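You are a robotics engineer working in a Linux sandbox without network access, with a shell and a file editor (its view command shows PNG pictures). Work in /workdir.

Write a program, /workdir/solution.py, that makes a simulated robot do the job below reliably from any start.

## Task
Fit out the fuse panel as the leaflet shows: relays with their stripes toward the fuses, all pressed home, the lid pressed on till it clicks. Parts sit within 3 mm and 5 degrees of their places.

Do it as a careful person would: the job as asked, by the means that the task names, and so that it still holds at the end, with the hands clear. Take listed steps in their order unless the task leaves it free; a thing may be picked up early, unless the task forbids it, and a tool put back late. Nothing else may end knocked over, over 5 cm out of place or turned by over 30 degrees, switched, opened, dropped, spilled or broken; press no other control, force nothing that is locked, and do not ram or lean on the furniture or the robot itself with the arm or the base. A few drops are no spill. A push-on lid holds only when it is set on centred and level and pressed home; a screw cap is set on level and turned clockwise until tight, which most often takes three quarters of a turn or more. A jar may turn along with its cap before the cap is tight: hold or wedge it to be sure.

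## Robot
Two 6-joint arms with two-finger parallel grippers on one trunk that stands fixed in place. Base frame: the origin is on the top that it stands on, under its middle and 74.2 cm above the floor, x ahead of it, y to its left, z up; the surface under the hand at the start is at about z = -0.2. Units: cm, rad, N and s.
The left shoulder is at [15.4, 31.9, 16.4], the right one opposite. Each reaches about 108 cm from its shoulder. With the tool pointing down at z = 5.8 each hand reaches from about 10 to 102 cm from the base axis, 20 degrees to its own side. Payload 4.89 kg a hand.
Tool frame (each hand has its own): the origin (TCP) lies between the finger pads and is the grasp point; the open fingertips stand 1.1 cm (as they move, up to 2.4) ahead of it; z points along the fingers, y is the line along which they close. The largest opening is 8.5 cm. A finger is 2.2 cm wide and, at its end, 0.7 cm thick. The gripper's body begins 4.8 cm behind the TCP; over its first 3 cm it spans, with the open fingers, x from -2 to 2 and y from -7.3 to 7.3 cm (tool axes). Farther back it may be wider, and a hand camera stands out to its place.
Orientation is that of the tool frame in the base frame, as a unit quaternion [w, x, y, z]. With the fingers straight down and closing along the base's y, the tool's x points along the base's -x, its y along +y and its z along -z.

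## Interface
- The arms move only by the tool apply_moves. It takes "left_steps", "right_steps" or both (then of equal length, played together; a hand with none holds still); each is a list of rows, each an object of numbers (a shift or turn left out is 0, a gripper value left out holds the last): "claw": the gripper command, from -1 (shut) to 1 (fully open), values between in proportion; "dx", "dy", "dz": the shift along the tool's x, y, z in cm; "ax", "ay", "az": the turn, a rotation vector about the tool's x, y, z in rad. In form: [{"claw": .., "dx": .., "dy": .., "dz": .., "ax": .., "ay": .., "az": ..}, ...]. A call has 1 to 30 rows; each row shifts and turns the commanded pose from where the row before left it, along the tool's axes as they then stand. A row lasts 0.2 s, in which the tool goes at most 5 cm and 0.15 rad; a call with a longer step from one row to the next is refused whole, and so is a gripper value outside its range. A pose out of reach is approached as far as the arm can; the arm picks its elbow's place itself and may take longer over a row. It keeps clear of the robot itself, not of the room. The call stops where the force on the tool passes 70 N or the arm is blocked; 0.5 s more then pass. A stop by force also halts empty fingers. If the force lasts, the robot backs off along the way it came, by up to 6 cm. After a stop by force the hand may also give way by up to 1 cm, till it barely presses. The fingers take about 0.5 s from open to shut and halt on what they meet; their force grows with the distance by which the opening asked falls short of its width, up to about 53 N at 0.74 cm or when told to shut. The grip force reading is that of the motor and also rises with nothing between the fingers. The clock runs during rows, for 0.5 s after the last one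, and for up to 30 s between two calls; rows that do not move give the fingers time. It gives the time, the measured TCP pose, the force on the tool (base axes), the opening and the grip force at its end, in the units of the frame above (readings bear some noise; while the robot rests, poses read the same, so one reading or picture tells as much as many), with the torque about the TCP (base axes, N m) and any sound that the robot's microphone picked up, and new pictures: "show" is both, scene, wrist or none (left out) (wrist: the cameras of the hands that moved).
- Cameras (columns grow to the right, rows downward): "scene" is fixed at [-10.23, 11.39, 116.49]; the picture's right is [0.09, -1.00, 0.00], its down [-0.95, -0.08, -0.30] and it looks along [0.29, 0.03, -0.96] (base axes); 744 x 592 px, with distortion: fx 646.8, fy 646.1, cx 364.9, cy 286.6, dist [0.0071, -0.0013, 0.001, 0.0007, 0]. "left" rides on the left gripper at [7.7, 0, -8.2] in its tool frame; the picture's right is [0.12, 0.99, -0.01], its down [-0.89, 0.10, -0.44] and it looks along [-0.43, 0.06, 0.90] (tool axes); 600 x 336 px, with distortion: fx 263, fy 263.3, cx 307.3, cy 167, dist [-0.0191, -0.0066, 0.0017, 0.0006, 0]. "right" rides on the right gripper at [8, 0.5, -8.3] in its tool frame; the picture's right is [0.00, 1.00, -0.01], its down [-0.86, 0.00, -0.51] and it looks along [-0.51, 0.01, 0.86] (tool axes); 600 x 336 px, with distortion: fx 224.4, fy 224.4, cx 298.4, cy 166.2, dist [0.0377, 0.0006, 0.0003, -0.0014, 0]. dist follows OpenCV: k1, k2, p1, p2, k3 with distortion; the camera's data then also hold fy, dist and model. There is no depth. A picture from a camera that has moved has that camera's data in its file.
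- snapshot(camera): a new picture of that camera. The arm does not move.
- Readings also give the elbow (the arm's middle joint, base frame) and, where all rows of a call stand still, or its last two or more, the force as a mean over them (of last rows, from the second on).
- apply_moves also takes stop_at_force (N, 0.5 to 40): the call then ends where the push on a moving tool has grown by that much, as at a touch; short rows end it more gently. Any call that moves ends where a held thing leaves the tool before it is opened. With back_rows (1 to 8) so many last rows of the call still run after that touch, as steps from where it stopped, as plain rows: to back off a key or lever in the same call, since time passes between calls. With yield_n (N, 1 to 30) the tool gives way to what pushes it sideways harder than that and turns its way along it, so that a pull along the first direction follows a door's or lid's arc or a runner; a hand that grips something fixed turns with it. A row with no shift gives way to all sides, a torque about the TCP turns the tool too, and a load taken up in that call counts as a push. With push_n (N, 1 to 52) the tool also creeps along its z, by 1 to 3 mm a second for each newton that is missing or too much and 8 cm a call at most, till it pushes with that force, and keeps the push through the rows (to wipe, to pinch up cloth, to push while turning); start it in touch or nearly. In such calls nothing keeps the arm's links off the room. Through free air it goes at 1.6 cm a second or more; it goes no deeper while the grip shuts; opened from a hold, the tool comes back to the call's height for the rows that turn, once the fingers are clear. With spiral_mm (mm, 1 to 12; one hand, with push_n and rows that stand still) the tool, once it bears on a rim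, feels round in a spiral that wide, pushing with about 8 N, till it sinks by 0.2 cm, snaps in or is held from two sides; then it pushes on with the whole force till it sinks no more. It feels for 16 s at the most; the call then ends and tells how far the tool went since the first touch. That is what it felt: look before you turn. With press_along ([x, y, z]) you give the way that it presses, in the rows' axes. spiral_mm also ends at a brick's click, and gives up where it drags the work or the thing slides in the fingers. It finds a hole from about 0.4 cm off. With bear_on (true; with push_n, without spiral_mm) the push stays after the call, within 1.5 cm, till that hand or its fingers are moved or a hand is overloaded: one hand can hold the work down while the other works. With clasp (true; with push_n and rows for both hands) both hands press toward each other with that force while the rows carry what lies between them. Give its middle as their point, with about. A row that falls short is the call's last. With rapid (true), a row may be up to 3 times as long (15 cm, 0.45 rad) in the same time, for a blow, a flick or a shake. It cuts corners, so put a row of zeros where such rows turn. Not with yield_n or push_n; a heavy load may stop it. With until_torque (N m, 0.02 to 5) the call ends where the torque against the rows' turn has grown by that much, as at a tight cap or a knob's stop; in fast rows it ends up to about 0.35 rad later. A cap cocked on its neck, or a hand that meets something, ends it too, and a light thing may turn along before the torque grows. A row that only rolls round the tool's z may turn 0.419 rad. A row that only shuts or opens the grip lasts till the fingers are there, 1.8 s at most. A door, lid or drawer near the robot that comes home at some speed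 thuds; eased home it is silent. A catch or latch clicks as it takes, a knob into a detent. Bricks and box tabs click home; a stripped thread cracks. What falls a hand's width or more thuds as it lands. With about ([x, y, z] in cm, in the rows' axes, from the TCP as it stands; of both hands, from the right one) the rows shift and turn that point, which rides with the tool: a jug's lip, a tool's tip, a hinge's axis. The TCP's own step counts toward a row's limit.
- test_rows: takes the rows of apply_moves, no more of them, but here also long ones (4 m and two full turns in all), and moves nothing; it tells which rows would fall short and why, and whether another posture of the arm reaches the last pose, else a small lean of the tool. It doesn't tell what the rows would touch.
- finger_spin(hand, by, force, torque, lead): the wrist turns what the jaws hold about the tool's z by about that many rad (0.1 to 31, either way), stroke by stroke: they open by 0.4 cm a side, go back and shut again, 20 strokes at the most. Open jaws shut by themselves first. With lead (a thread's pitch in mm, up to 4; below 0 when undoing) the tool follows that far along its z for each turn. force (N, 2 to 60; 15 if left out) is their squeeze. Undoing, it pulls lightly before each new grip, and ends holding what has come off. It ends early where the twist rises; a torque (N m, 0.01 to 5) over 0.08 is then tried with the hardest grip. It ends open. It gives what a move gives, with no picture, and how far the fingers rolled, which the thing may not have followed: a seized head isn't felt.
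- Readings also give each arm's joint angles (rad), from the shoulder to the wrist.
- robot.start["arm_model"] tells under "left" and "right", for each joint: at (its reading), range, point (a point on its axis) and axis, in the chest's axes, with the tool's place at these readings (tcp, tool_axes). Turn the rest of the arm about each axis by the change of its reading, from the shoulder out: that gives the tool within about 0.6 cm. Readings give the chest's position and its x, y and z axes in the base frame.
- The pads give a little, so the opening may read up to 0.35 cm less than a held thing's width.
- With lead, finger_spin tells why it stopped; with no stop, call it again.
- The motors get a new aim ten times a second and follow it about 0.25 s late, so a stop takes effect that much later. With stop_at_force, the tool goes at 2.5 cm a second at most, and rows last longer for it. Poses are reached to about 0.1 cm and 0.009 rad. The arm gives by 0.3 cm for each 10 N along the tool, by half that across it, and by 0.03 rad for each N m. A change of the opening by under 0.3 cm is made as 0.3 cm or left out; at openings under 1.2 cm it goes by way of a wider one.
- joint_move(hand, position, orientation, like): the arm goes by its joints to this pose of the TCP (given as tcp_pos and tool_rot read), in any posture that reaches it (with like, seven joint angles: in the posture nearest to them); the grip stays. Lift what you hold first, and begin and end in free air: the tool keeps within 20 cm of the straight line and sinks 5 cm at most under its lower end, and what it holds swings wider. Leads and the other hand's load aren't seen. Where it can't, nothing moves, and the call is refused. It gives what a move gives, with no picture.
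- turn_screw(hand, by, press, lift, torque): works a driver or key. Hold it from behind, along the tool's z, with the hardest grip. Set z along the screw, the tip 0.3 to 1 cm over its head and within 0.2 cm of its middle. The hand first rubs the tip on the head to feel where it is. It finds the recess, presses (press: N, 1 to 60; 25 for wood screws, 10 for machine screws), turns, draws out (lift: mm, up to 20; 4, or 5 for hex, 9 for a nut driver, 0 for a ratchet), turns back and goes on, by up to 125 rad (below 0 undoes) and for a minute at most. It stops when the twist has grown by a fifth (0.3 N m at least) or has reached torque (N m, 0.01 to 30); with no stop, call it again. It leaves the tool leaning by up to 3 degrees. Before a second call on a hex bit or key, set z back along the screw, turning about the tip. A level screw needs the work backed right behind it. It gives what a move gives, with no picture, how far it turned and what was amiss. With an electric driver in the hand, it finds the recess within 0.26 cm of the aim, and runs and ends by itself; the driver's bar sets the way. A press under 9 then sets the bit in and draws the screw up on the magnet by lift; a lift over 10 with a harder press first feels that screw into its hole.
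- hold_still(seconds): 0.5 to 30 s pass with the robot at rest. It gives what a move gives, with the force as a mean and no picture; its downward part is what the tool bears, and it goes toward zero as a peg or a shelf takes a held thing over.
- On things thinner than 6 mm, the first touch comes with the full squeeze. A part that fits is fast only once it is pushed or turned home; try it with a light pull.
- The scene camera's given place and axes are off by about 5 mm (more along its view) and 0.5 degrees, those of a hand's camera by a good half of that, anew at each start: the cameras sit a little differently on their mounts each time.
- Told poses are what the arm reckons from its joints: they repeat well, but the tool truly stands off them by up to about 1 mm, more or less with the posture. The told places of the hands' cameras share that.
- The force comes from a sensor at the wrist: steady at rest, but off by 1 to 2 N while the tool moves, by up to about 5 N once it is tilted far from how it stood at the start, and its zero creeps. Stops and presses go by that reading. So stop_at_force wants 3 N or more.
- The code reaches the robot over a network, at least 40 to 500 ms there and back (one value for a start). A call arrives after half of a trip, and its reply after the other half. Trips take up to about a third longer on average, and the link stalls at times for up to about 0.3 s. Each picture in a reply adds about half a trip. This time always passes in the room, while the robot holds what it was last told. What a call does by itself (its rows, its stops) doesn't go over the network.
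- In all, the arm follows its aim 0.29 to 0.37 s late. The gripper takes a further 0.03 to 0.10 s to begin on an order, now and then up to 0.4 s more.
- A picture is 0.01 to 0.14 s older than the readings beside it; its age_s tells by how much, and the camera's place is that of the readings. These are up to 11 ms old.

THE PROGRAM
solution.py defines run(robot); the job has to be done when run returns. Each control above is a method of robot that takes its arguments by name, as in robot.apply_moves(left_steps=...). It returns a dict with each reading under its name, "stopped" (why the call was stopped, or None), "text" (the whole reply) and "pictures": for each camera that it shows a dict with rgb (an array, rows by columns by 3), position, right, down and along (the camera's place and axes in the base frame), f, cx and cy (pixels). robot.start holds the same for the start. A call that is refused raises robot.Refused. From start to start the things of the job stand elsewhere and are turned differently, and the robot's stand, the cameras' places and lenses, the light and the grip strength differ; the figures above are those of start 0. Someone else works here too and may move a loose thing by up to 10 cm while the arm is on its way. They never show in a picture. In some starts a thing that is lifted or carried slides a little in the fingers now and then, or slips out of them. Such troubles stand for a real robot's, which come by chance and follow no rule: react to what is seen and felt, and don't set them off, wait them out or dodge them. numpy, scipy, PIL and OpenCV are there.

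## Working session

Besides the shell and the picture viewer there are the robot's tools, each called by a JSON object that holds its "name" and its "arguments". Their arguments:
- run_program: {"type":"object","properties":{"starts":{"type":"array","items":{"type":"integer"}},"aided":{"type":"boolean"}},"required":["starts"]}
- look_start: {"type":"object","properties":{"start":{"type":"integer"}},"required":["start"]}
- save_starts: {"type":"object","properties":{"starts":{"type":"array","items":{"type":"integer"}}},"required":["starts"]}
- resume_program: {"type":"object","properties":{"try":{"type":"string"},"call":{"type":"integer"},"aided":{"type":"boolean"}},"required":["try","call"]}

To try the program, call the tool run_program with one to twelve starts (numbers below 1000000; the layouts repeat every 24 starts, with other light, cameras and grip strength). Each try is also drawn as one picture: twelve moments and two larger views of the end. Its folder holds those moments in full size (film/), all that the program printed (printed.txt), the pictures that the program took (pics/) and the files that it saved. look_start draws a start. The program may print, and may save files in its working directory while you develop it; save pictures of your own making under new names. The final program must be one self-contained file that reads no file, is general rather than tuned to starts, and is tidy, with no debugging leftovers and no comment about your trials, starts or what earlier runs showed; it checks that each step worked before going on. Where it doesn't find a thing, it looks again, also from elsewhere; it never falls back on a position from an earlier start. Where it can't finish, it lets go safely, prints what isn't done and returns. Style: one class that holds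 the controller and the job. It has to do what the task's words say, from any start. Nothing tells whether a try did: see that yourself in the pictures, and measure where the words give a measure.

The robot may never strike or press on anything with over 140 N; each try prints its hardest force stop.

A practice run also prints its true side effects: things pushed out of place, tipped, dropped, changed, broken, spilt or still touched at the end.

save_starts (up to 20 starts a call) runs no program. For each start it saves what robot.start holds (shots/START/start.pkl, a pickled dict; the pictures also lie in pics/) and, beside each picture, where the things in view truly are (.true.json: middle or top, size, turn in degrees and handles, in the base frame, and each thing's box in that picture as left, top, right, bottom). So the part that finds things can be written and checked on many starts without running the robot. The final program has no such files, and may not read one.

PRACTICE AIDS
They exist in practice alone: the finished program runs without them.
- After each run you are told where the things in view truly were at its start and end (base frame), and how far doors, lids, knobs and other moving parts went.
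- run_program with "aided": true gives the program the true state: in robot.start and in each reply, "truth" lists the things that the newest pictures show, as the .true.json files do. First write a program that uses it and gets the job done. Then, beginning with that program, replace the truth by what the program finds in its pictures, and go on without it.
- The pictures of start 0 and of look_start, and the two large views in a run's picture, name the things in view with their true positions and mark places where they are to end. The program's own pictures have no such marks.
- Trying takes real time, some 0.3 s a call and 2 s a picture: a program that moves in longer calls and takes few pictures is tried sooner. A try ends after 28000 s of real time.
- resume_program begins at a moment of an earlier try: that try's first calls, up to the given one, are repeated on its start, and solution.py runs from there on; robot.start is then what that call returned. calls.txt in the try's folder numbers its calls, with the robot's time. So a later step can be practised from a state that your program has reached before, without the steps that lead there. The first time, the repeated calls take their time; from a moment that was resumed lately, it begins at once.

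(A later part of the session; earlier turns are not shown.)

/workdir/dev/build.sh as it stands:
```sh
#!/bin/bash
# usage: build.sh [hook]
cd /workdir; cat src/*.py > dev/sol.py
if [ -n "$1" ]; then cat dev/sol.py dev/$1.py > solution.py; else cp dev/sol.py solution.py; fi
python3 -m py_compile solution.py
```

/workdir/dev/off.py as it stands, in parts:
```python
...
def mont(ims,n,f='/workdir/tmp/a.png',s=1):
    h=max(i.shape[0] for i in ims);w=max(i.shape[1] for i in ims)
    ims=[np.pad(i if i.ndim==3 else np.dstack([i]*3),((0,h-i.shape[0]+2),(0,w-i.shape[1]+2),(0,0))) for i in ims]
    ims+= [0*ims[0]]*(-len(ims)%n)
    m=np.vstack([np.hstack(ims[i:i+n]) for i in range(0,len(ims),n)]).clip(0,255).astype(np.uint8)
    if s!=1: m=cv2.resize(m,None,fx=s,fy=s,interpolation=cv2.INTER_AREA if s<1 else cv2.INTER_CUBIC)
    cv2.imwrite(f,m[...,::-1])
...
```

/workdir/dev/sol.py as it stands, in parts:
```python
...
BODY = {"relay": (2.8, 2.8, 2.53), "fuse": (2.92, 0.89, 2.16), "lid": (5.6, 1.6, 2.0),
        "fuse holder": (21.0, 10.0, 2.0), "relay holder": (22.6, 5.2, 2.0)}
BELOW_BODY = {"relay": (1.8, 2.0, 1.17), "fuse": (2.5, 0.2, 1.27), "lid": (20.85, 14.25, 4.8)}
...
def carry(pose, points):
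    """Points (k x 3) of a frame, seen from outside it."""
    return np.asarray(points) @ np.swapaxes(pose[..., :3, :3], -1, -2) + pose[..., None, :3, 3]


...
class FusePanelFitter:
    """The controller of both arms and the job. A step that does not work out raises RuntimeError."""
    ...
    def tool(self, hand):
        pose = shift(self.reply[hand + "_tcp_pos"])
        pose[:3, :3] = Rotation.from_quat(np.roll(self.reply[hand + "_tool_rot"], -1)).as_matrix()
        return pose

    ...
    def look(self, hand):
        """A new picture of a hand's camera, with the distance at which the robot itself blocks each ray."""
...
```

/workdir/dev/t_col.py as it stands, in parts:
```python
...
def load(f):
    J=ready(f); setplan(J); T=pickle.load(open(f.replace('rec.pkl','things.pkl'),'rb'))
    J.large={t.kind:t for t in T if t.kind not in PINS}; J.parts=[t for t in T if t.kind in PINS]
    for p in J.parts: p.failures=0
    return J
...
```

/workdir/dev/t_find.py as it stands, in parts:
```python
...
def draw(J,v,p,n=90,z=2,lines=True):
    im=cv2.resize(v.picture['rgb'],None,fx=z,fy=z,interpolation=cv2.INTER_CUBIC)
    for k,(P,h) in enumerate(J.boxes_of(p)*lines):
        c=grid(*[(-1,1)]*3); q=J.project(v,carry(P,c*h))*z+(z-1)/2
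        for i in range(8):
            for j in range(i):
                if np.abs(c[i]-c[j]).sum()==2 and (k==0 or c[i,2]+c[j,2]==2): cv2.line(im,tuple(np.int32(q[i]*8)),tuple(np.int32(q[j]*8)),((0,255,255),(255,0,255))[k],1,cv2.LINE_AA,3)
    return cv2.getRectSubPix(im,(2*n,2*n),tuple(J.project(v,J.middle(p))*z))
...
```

View /workdir/runs/014_start25/film.png

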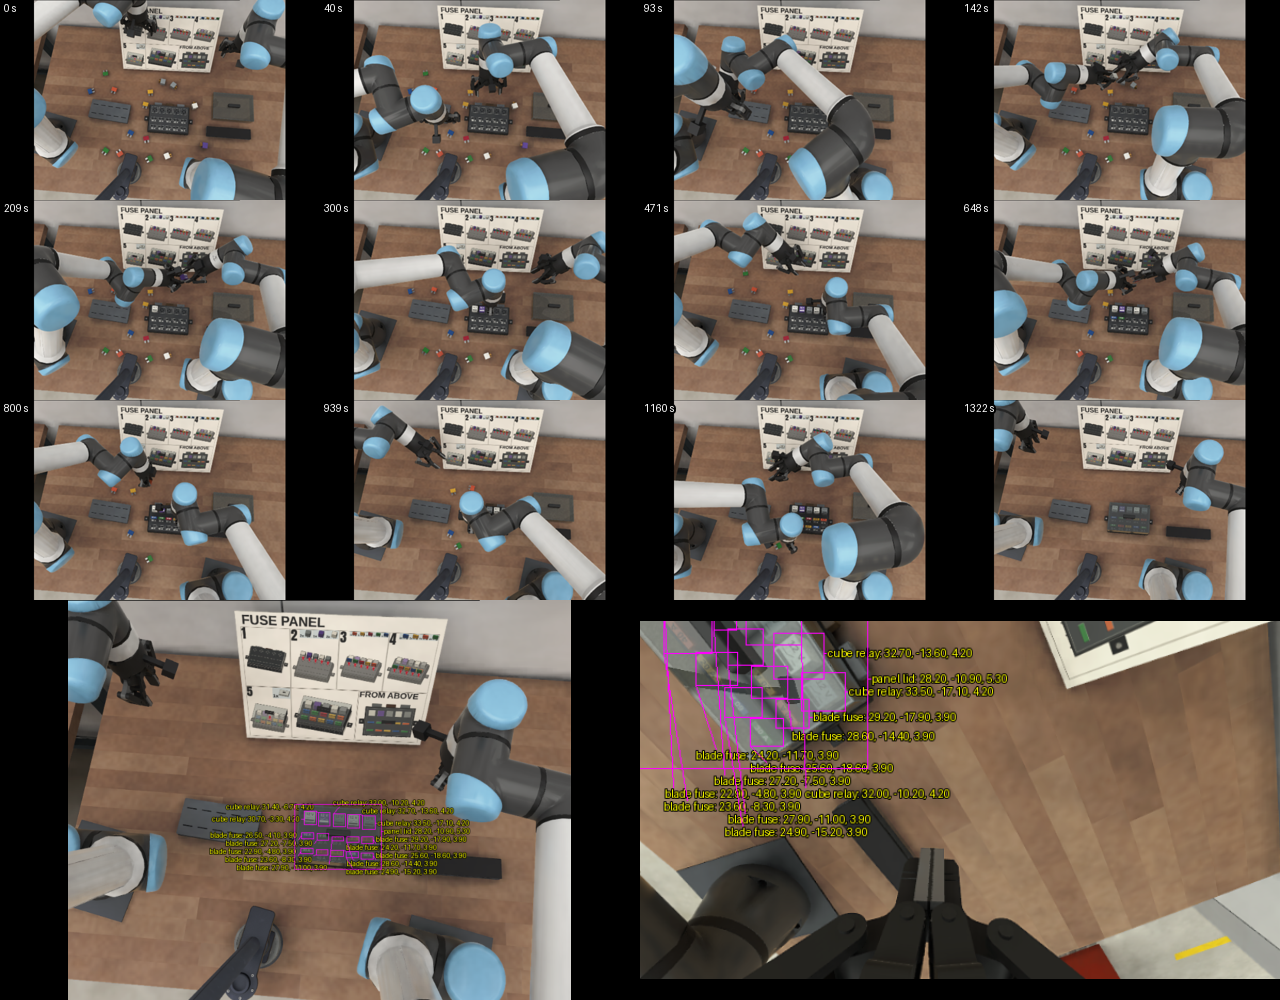

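```bash
cd /workdir
cut -c1-230 runs/014_start25/log.txt | sed -n 1,45p; grep -n '!!\|\*call' runs/014_start25/log.txt | grep -v snap | cut -c1-230 | head -30; du -sh runs/014_start25
```

```text
   0    0 get_bearings  call 0 pic 0
  21   13  calibrate left pics[2, 3, 4, 5] -> None
  44   24  calibrate right pics[7, 8, 9, 10] -> None
  48   27  survey  call 27 pic 12
  92   53   note_large lid pics[12, 13, 14, 15, 16, 17, 18, 19, 20, 21, 22, 23] -> lid[ 42.3 -39.3   5.2] q0.55 
  92   54   note_large fuse holder pics[12, 13, 14, 15, 16, 17, 18, 19, 20, 21, 22, 23] -> fuse holder[24.4 18.2  0.7] q0.71 
  92   54   note_large relay holder pics[12, 13, 14, 15, 16, 17, 18, 19, 20, 21, 22, 23] -> relay holder[ 30.  -40.1   0.7] q0.68 
  92   59   note_parts pics[12, 13, 14, 15, 16, 17, 18, 19, 20, 21, 22, 23] [ 28.21 -10.93   3.52] 99 -> [fuse[42.9 27.2  0.2] q0.84 h123, fuse[31.7 31.4  0.2] q0.81 h-142, relay[ 20.9 -30.6   1.1] q0.80 h-106]+13
  92   59 fit_seat (0, 0) call 53 pic 24
 109   67  note_parts pics[24, 25] [ 38.39 -21.5    1.11] 8 -> [relay[ 38.3 -21.6   1.1] q0.78 L0.83]
 109   67  plan_grasp relay[ 38.3 -21.6   1.1] q0.78 L0.83 -> right c1.0 o4.4
 109   67  pick_up relay[ 38.3 -21.6   1.1] q0.78 L0.83 right c1.0 o4.4 call 57 pic 26
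 121   73  hand_over right (0, 0) call 62 pic 27
 121   73   plan_meeting right (0, 0) -> c3.8 [42.  1. 16.]
 132   81   measure_grip right pics[27, 28] [-0. -0. -0.] [-0.  0. -0.]
 132   81   plan_meeting right (0, 0) -> c-7.9 [42.  1. 16.]
 144   89   measure_grip left pics[29, 30] [-0. -0.  0.] [-0.  0. -0.]
 144   89  plug_in left (0, 0) call 77 pic 31
 150   93   measure_grip left pics[31] [0. 0. 0.] [ 0. -0.  0.]
 156  102    *call 85 left {'push_n': 32, 'spiral_mm': 4} stopped in row 3 (left hand): it sank and bears again, or is held from two sides; the commanded pose is now the measured one snap [30.76, -3.4, 7.04] F [-1.2, 0.5, 1.4] w 2
 164  102   feel_in left [30.56 -3.26  5.84] 1.08 -> True
 168  104 fit_seat (0, 1) call 87 pic 32
 175  109  note_parts pics[32, 33] [ 20.88 -30.64   1.11] 8 -> [relay[ 20.9 -30.6   1.1] q0.73 h-109]
 175  110  plan_grasp relay[ 20.9 -30.6   1.1] q0.73 h-109 -> left c0.6 o4.4
 175  110  pick_up relay[ 20.9 -30.6   1.1] q0.73 h-109 left c0.6 o4.4 call 91 pic 34
 193  119  hand_over left (0, 1) call 97 pic 35
 193  119   plan_meeting left (0, 1) -> c3.6 [ 47. -13.  13.]
 203  128   measure_grip left pics[35, 36] [ 0. -0.  0.] [-0. -0. -0.]
 203  128   plan_meeting left (0, 1) -> c-8.3 [ 47. -13.  13.]
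 213  134   measure_grip right pics[37, 38] [-0.  0. -0.] [-0.  0. -0.]
 213  134  plug_in right (0, 1) call 107 pic 39
 226  143   measure_grip right pics[39] [ 0.  0. -0.] [-0.  0.  0.]
 232  150    *call 116 right {'push_n': 32, 'spiral_mm': 4} stopped in row 3 (right hand): it sank and bears again, or is held from two sides; the commanded pose is now the measured one None [31.4, -6.85, 7.5] F [-0.6, 0.8, 1.9] w
 239  150   feel_in right [31.32 -6.73  5.86] 1.08 -> True
 243  154    *call 120 right {'stop_at_force': 6} stopped in row 8 (right hand): the force on the tool changed by as much as was asked; the commanded pose now lies on the row's line, as far along as the tool got None [31.36, -6.76
 245  157    *call 121 right {'push_n': 52} None snap [31.37, -6.74, 8.21] F [-12.5, -9.0, 52.7] w 0.0 []
 249  158    *call 122 right {'push_n': 5} None None [31.36, -6.75, 8.23] F [-1.8, -0.5, 3.8] w 0.0 []
 253  160   press_on right [31.32 -6.73  5.86] -> True
 253  160 fit_seat (0, 2) call 123 pic 40
 261  165  note_parts pics[40, 41] [46.49 -2.96  1.11] 8 -> [relay[46.1 -8.6  1.1] q0.79 L0.37, relay[46.5 -3.1  1.1] q0.74 L0.32]
 261  166  plan_grasp relay[46.5 -3.1  1.1] q0.74 L0.32 -> right c0.5 o4.4
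 261  166  pick_up relay[46.5 -3.1  1.1] q0.74 L0.32 right c0.5 o4.4 call 127 pic 42
 272  171  hand_over right (0, 2) call 132 pic 43
 272  171   plan_meeting right (0, 2) -> c3.9 [ 46. -19.  14.]
 286  181   measure_grip right pics[43, 44] [ 0. -0. -0.] [-0.  0. -0.]
33: 232  150    *call 116 right {'push_n': 32, 'spiral_mm': 4} stopped in row 3 (right hand): it sank and bears again, or is held from two sides; the commanded pose is now the measured one None [31.4, -6.85, 7.5] F [-0.6, 0.8, 1.9
35: 243  154    *call 120 right {'stop_at_force': 6} stopped in row 8 (right hand): the force on the tool changed by as much as was asked; the commanded pose now lies on the row's line, as far along as the tool got None [31.36, -6
37: 249  158    *call 122 right {'push_n': 5} None None [31.36, -6.75, 8.23] F [-1.8, -0.5, 3.8] w 0.0 []
50: 305  199    *call 149 left {'push_n': 32, 'spiral_mm': 4} stopped in row 3 (left hand): it sank and bears again, or is held from two sides; the commanded pose is now the measured one None [31.78, -9.75, 7.54] F [-0.3, 0.2, 0.4
52: 318  202    *call 153 left {'stop_at_force': 6} stopped in row 8 (left hand): the force on the tool changed by as much as was asked; the commanded pose now lies on the row's line, as far along as the tool got None [32.05, -10.
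54: 324  207    *call 155 left {'push_n': 5} None None [32.11, -10.23, 8.25] F [0.2, -2.8, 4.1] w 0.0 []
159: 895  572   !! pick_up the jaws did not close on the fuse call 423 pic 113
233:1295  832   *call 618 right {'push_n': 32, 'spiral_mm': 4} stopped in row 3 (right hand): it sank and bears again, or is held from two sides; the commanded pose is now the measured one None [28.23, -10.98, 9.61] F [0.1, -0.4, 
235:1307  836   *call 622 right {'stop_at_force': 6} stopped in row 9 (right hand): the force on the tool changed by as much as was asked; the commanded pose now lies on the row's line, as far along as the tool got None [28.27, -1
237:1313  841   *call 624 right {'push_n': 5} None None [28.23, -10.95, 10.86] F [-0.3, 0.1, 3.5] w 0.0 []
98M	runs/014_start25
```

```bash
cd /workdir; sed -i 's/o\[.stopped.\], o.get(.heard.), o/(o["stopped"] or "").split("): ")[-1][:60], o.get("heard"), o/' dev/log.py; sed -n '154,166p;231,240p' runs/014_start25/log.txt | cut -c1-170
cat > dev/r2.py <<'E'
import sys; sys.path.insert(0,'/workdir/dev')
from t_find import *
def stream(d):
    with open(d+'/rec2.pkl','rb') as f:
        try:
            while 1: yield pickle.load(f)
        except (EOFError,pickle.UnpicklingError): return
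def open2(d):
    if not os.path.isdir(d): d=sorted(glob.glob('/workdir/runs/*_start'+d))[-1]
    S=list(stream(d))
    class R: start=S[0]; Refused=ValueError
    J=FusePanelFitter(R); J.pics=[r for r in S[1:] if 'n' in r]; J.fails=[r for r in S[1:] if 'fail' in r]; J.name=d.split('/')[-1]; return J
def at(J,r):
    import copy
    vars(J).update(copy.deepcopy(r['state']))
def pic(J,n):
    r=J.pics[n]; at(J,r); p=dict(r['picture'],rgb=cv2.imdecode(r['picture']['rgb'],1))
    J.robot.snapshot=lambda camera:{'pictures':{camera:p}}
    v=J.look(r['hand']); v.tag=r['tag']; v.truth=r['truth']; v.n=n; return v
def true_pose(J,t,near):
    """true pose of a part, with the symmetric variant nearest to a guess (axis & centre only are sure)"""
    return t
def held_err(J,hand,T):
    p=J.held[hand]; P=J.tool(hand)@p.grip; L=(BODY[p.kind][2]+BELOW_BODY[p.kind][2])*J.scale; c=carry(P,[(0,0,L/2)])[0]
    T=[t for t in T or [] if t['name'].split()[-1]==p.kind and norm(c-t['centre'])<3]
    if not T: return None
    t=T[0]; return (t['centre']-c)@J.tool(hand)[:3,:3], t['tilt']-np.degrees(np.arccos(np.clip(-P[2,2],-1,1)))
def groups(J):
    """in-hand picture groups"""
    out=[];i=0
    while i<len(J.pics):
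        r=J.pics[i]; H=[h for h,t in r['state']['held'].items() if t and t.kind!='lid']; g=[i]
        if H:
            if i+1<len(J.pics) and J.pics[i+1]['tag']==r['tag'] and J.pics[i+1]['hand']!=r['hand'] and (r['hand']=='left' or 'plug_in' in r['tag']): g.append(i+1)
            out.append((H[0],g))
        i=g[-1]+1
    return out
if __name__=='__main__':
    J=open2(sys.argv[1]); ims=[];line=''
    for h,g in groups(J):
        V=[pic(J,n) for n in g]; e=held_err(J,h,sum([v.truth or [] for v in V],[])); p=J.held[h]; p.pose=J.tool(h)@p.grip
        line+='%3d %s %s | '%(g[0],p.kind[0],'-' if e is None else '%5.2f %5.2f %5.2f %3d'%(*e[0],e[1]))
        if 'plug_in' in V[0].tag: print(line); line=''
        ims+=[draw(J,v,p,75,1.5) for v in V]
    mont(ims[:80],10)
E
python3 dev/r2.py 25
```

```text
 872  560   feel_in right [ 29.25 -17.89   5.52] 1.17 -> True
 875  561 fit_seat (2, 0) call 412 pic 110
 883  566  note_parts pics[110, 111] [ 8.22 -7.49  0.23] 8 -> [fuse[ 8.2 -7.5  0.2] q0.85 h129]
 883  566  plan_grasp fuse[ 8.2 -7.5  0.2] q0.85 h129 -> right c3.2 o4.5
 883  566  pick_up fuse[ 8.2 -7.5  0.2] q0.85 h129 right c3.2 o4.5 call 416 pic 112
 895  572   !! pick_up the jaws did not close on the fuse call 423 pic 113
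 897  573 fit_seat (2, 0) call 424 pic 113
 905  578  note_parts pics[113, 114] [42.95 27.25  0.23] 8 -> [fuse[42.9 27.1  0.2] q0.82 h124]
 905  578  plan_grasp fuse[42.9 27.1  0.2] q0.82 h124 -> left c1.9 o4.5
 905  578  pick_up fuse[42.9 27.1  0.2] q0.82 h124 left c1.9 o4.5 call 428 pic 115
 917  583  hand_over left (2, 0) call 433 pic 116
 917  584   plan_meeting left (2, 0) -> c3.0 [42.  9. 15.]
 925  590   measure_grip left pics[116, 117] [-0.  0.  0.] [ 0. -0. -0.]
1275  814  plan_grasp lid[ 42.3 -39.3   5.2] q0.60  -> right c0.6 o3.3
1275  814  pick_up lid[ 42.3 -39.3   5.2] q0.60  right c0.6 o3.3 call 608 pic 159
1295  832   *call 618 right {'push_n': 32, 'spiral_mm': 4} stopped in row 3 (right hand): it sank and bears again, or is held from two sides; the commanded pose is now th
1302  832  feel_in right [ 28.21 -10.94   8.51] 1.29 -> True
1307  836   *call 622 right {'stop_at_force': 6} stopped in row 9 (right hand): the force on the tool changed by as much as was asked; the commanded pose now lies on the 
1309  839   *call 623 right {'push_n': 52} None snap [28.25, -10.94, 10.84] F [-10.7, -7.6, 50.5] w 0.0 []
1313  841   *call 624 right {'push_n': 5} None None [28.23, -10.95, 10.86] F [-0.3, 0.1, 3.5] w 0.0 []
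1317  842  press_on right [ 28.21 -10.94   8.51] -> True
1317  842 stand_clear  call 625 pic 160
1322  845 END
 27 r  0.00 -0.03  0.08   0 |  29 r  0.17 -0.04 -0.03   0 |  31 r  0.14  0.01 -0.01   0 | 
 35 r -0.05 -0.03  0.06   0 |  37 r  0.06  0.00  0.03   0 |  39 r  0.06 -0.00  0.08   0 | 
 43 r  0.03 -0.03  0.10   0 |  45 r  0.08 -0.03 -0.02   0 |  47 r  0.16 -0.00 -0.03   0 | 
 51 r  0.03 -0.06  0.08   0 |  53 r  0.03  0.00 -0.03   0 |  55 r  0.08  0.00  0.21   0 | 
 59 r  0.08  0.03  0.01   0 |  61 r  0.09  0.04 -0.02   0 |  63 r  0.09 -0.07 -0.01   0 | 
 67 f  0.01  0.02  0.13   0 |  69 f -0.01 -0.05 -0.01   0 |  71 f -0.01 -0.02  0.01   2 | 
 75 f -0.05 -0.01  0.05   0 |  77 f  0.06  0.02  0.00   0 |  79 f -0.05  0.03 -0.04   0 | 
 83 f  0.08  0.05  0.11   0 |  85 f  0.01 -0.02 -0.09   0 |  87 f -0.02  0.01 -0.06   0 | 
 94 f -0.05 -0.07  0.08   0 |  96 f -0.00 -0.02  0.02   0 |  98 f -0.02  0.02 -0.03   0 | 
105 f  0.04 -0.02  0.06   0 | 107 f -0.02  0.01  0.03   0 | 109 f  0.04 -0.00 -0.02   3 | 
116 f -0.08 -0.04  0.03   0 | 118 f  0.03  0.00  0.09   0 | 120 f -0.02  0.04  0.07   0 | 
124 f  0.00  0.06  0.07   0 | 126 f -0.07  0.03  0.04   0 | 128 f -0.01  0.02  0.02   1 | 
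132 f  0.01 -0.01  0.15   0 | 134 f -0.02  0.01  0.05   0 | 136 f  0.05 -0.01 -0.05   0 | 
140 f  0.03 -0.06  0.07   0 | 142 f  0.04 -0.06 -0.03   0 | 144 f  0.05 -0.03 -0.02   0 | 
151 f  0.05 -0.02  0.03   0 | 153 f -0.03  0.07 -0.04   0 | 155 f -0.01 -0.01 -0.03   0 | 
```

View /workdir/tmp/a.png

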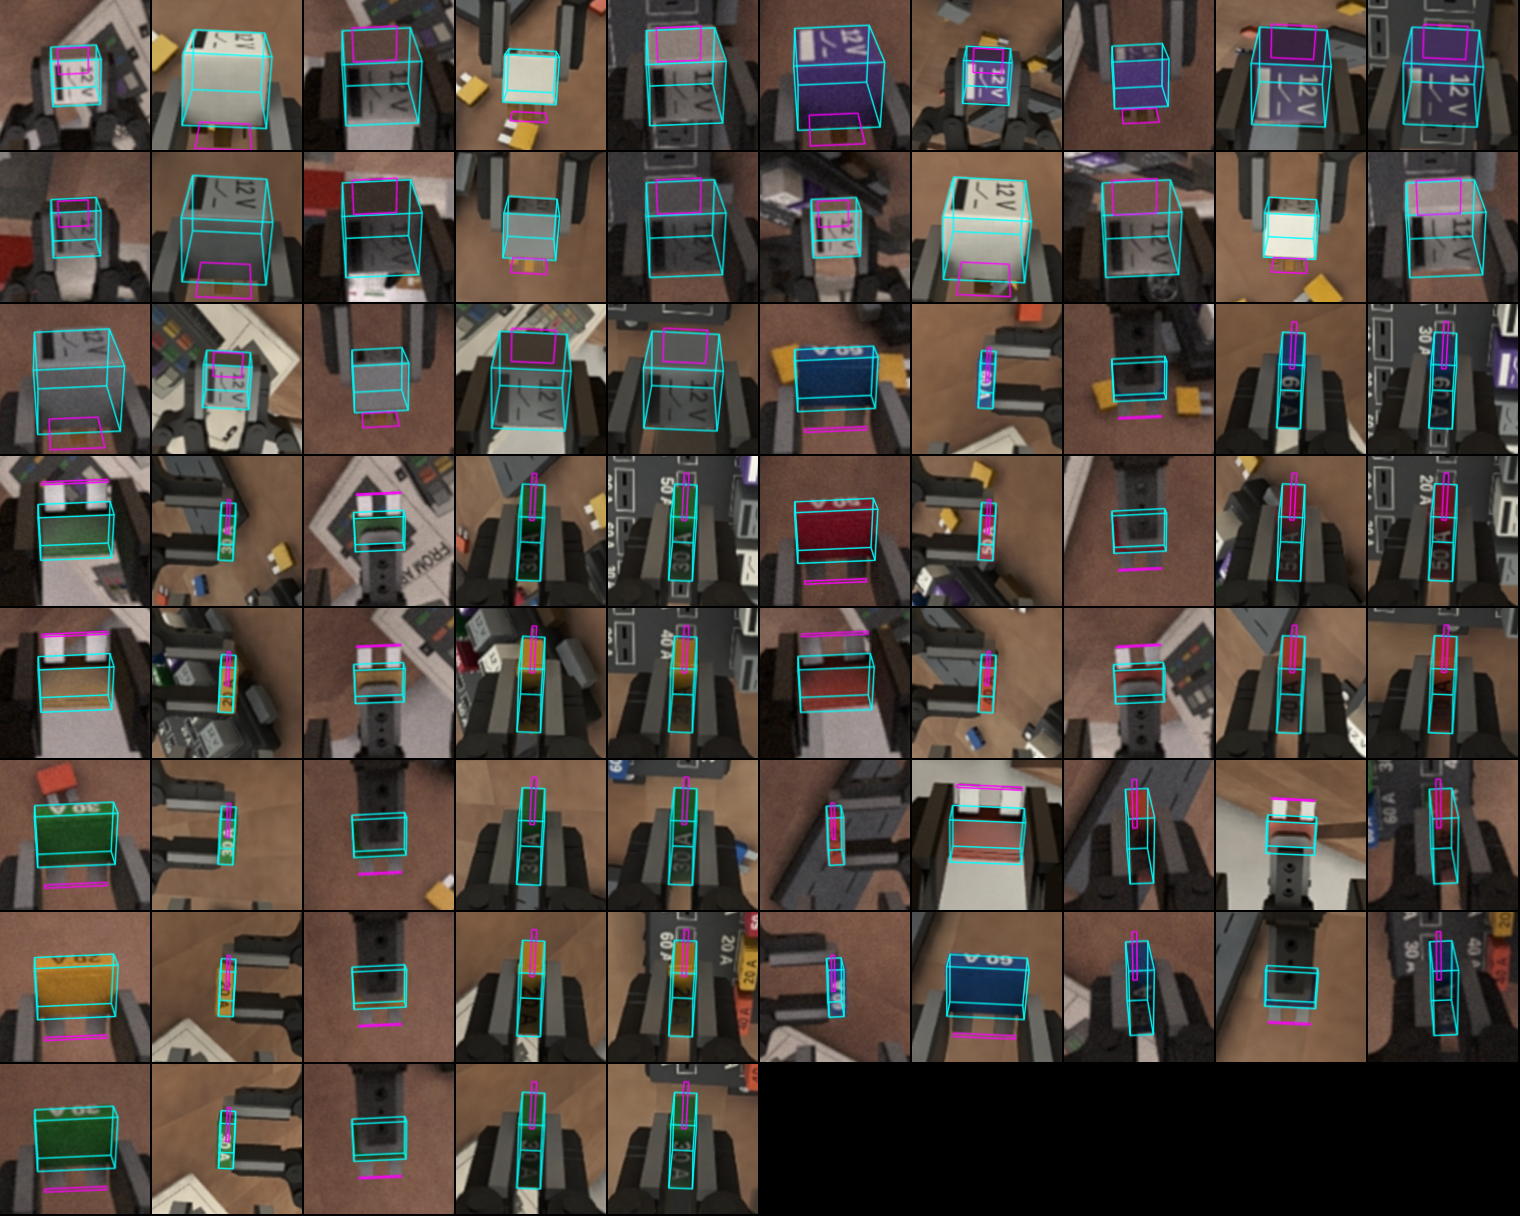

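```bash
cd /workdir; dev/build.sh log
```

```text
(no output)
```

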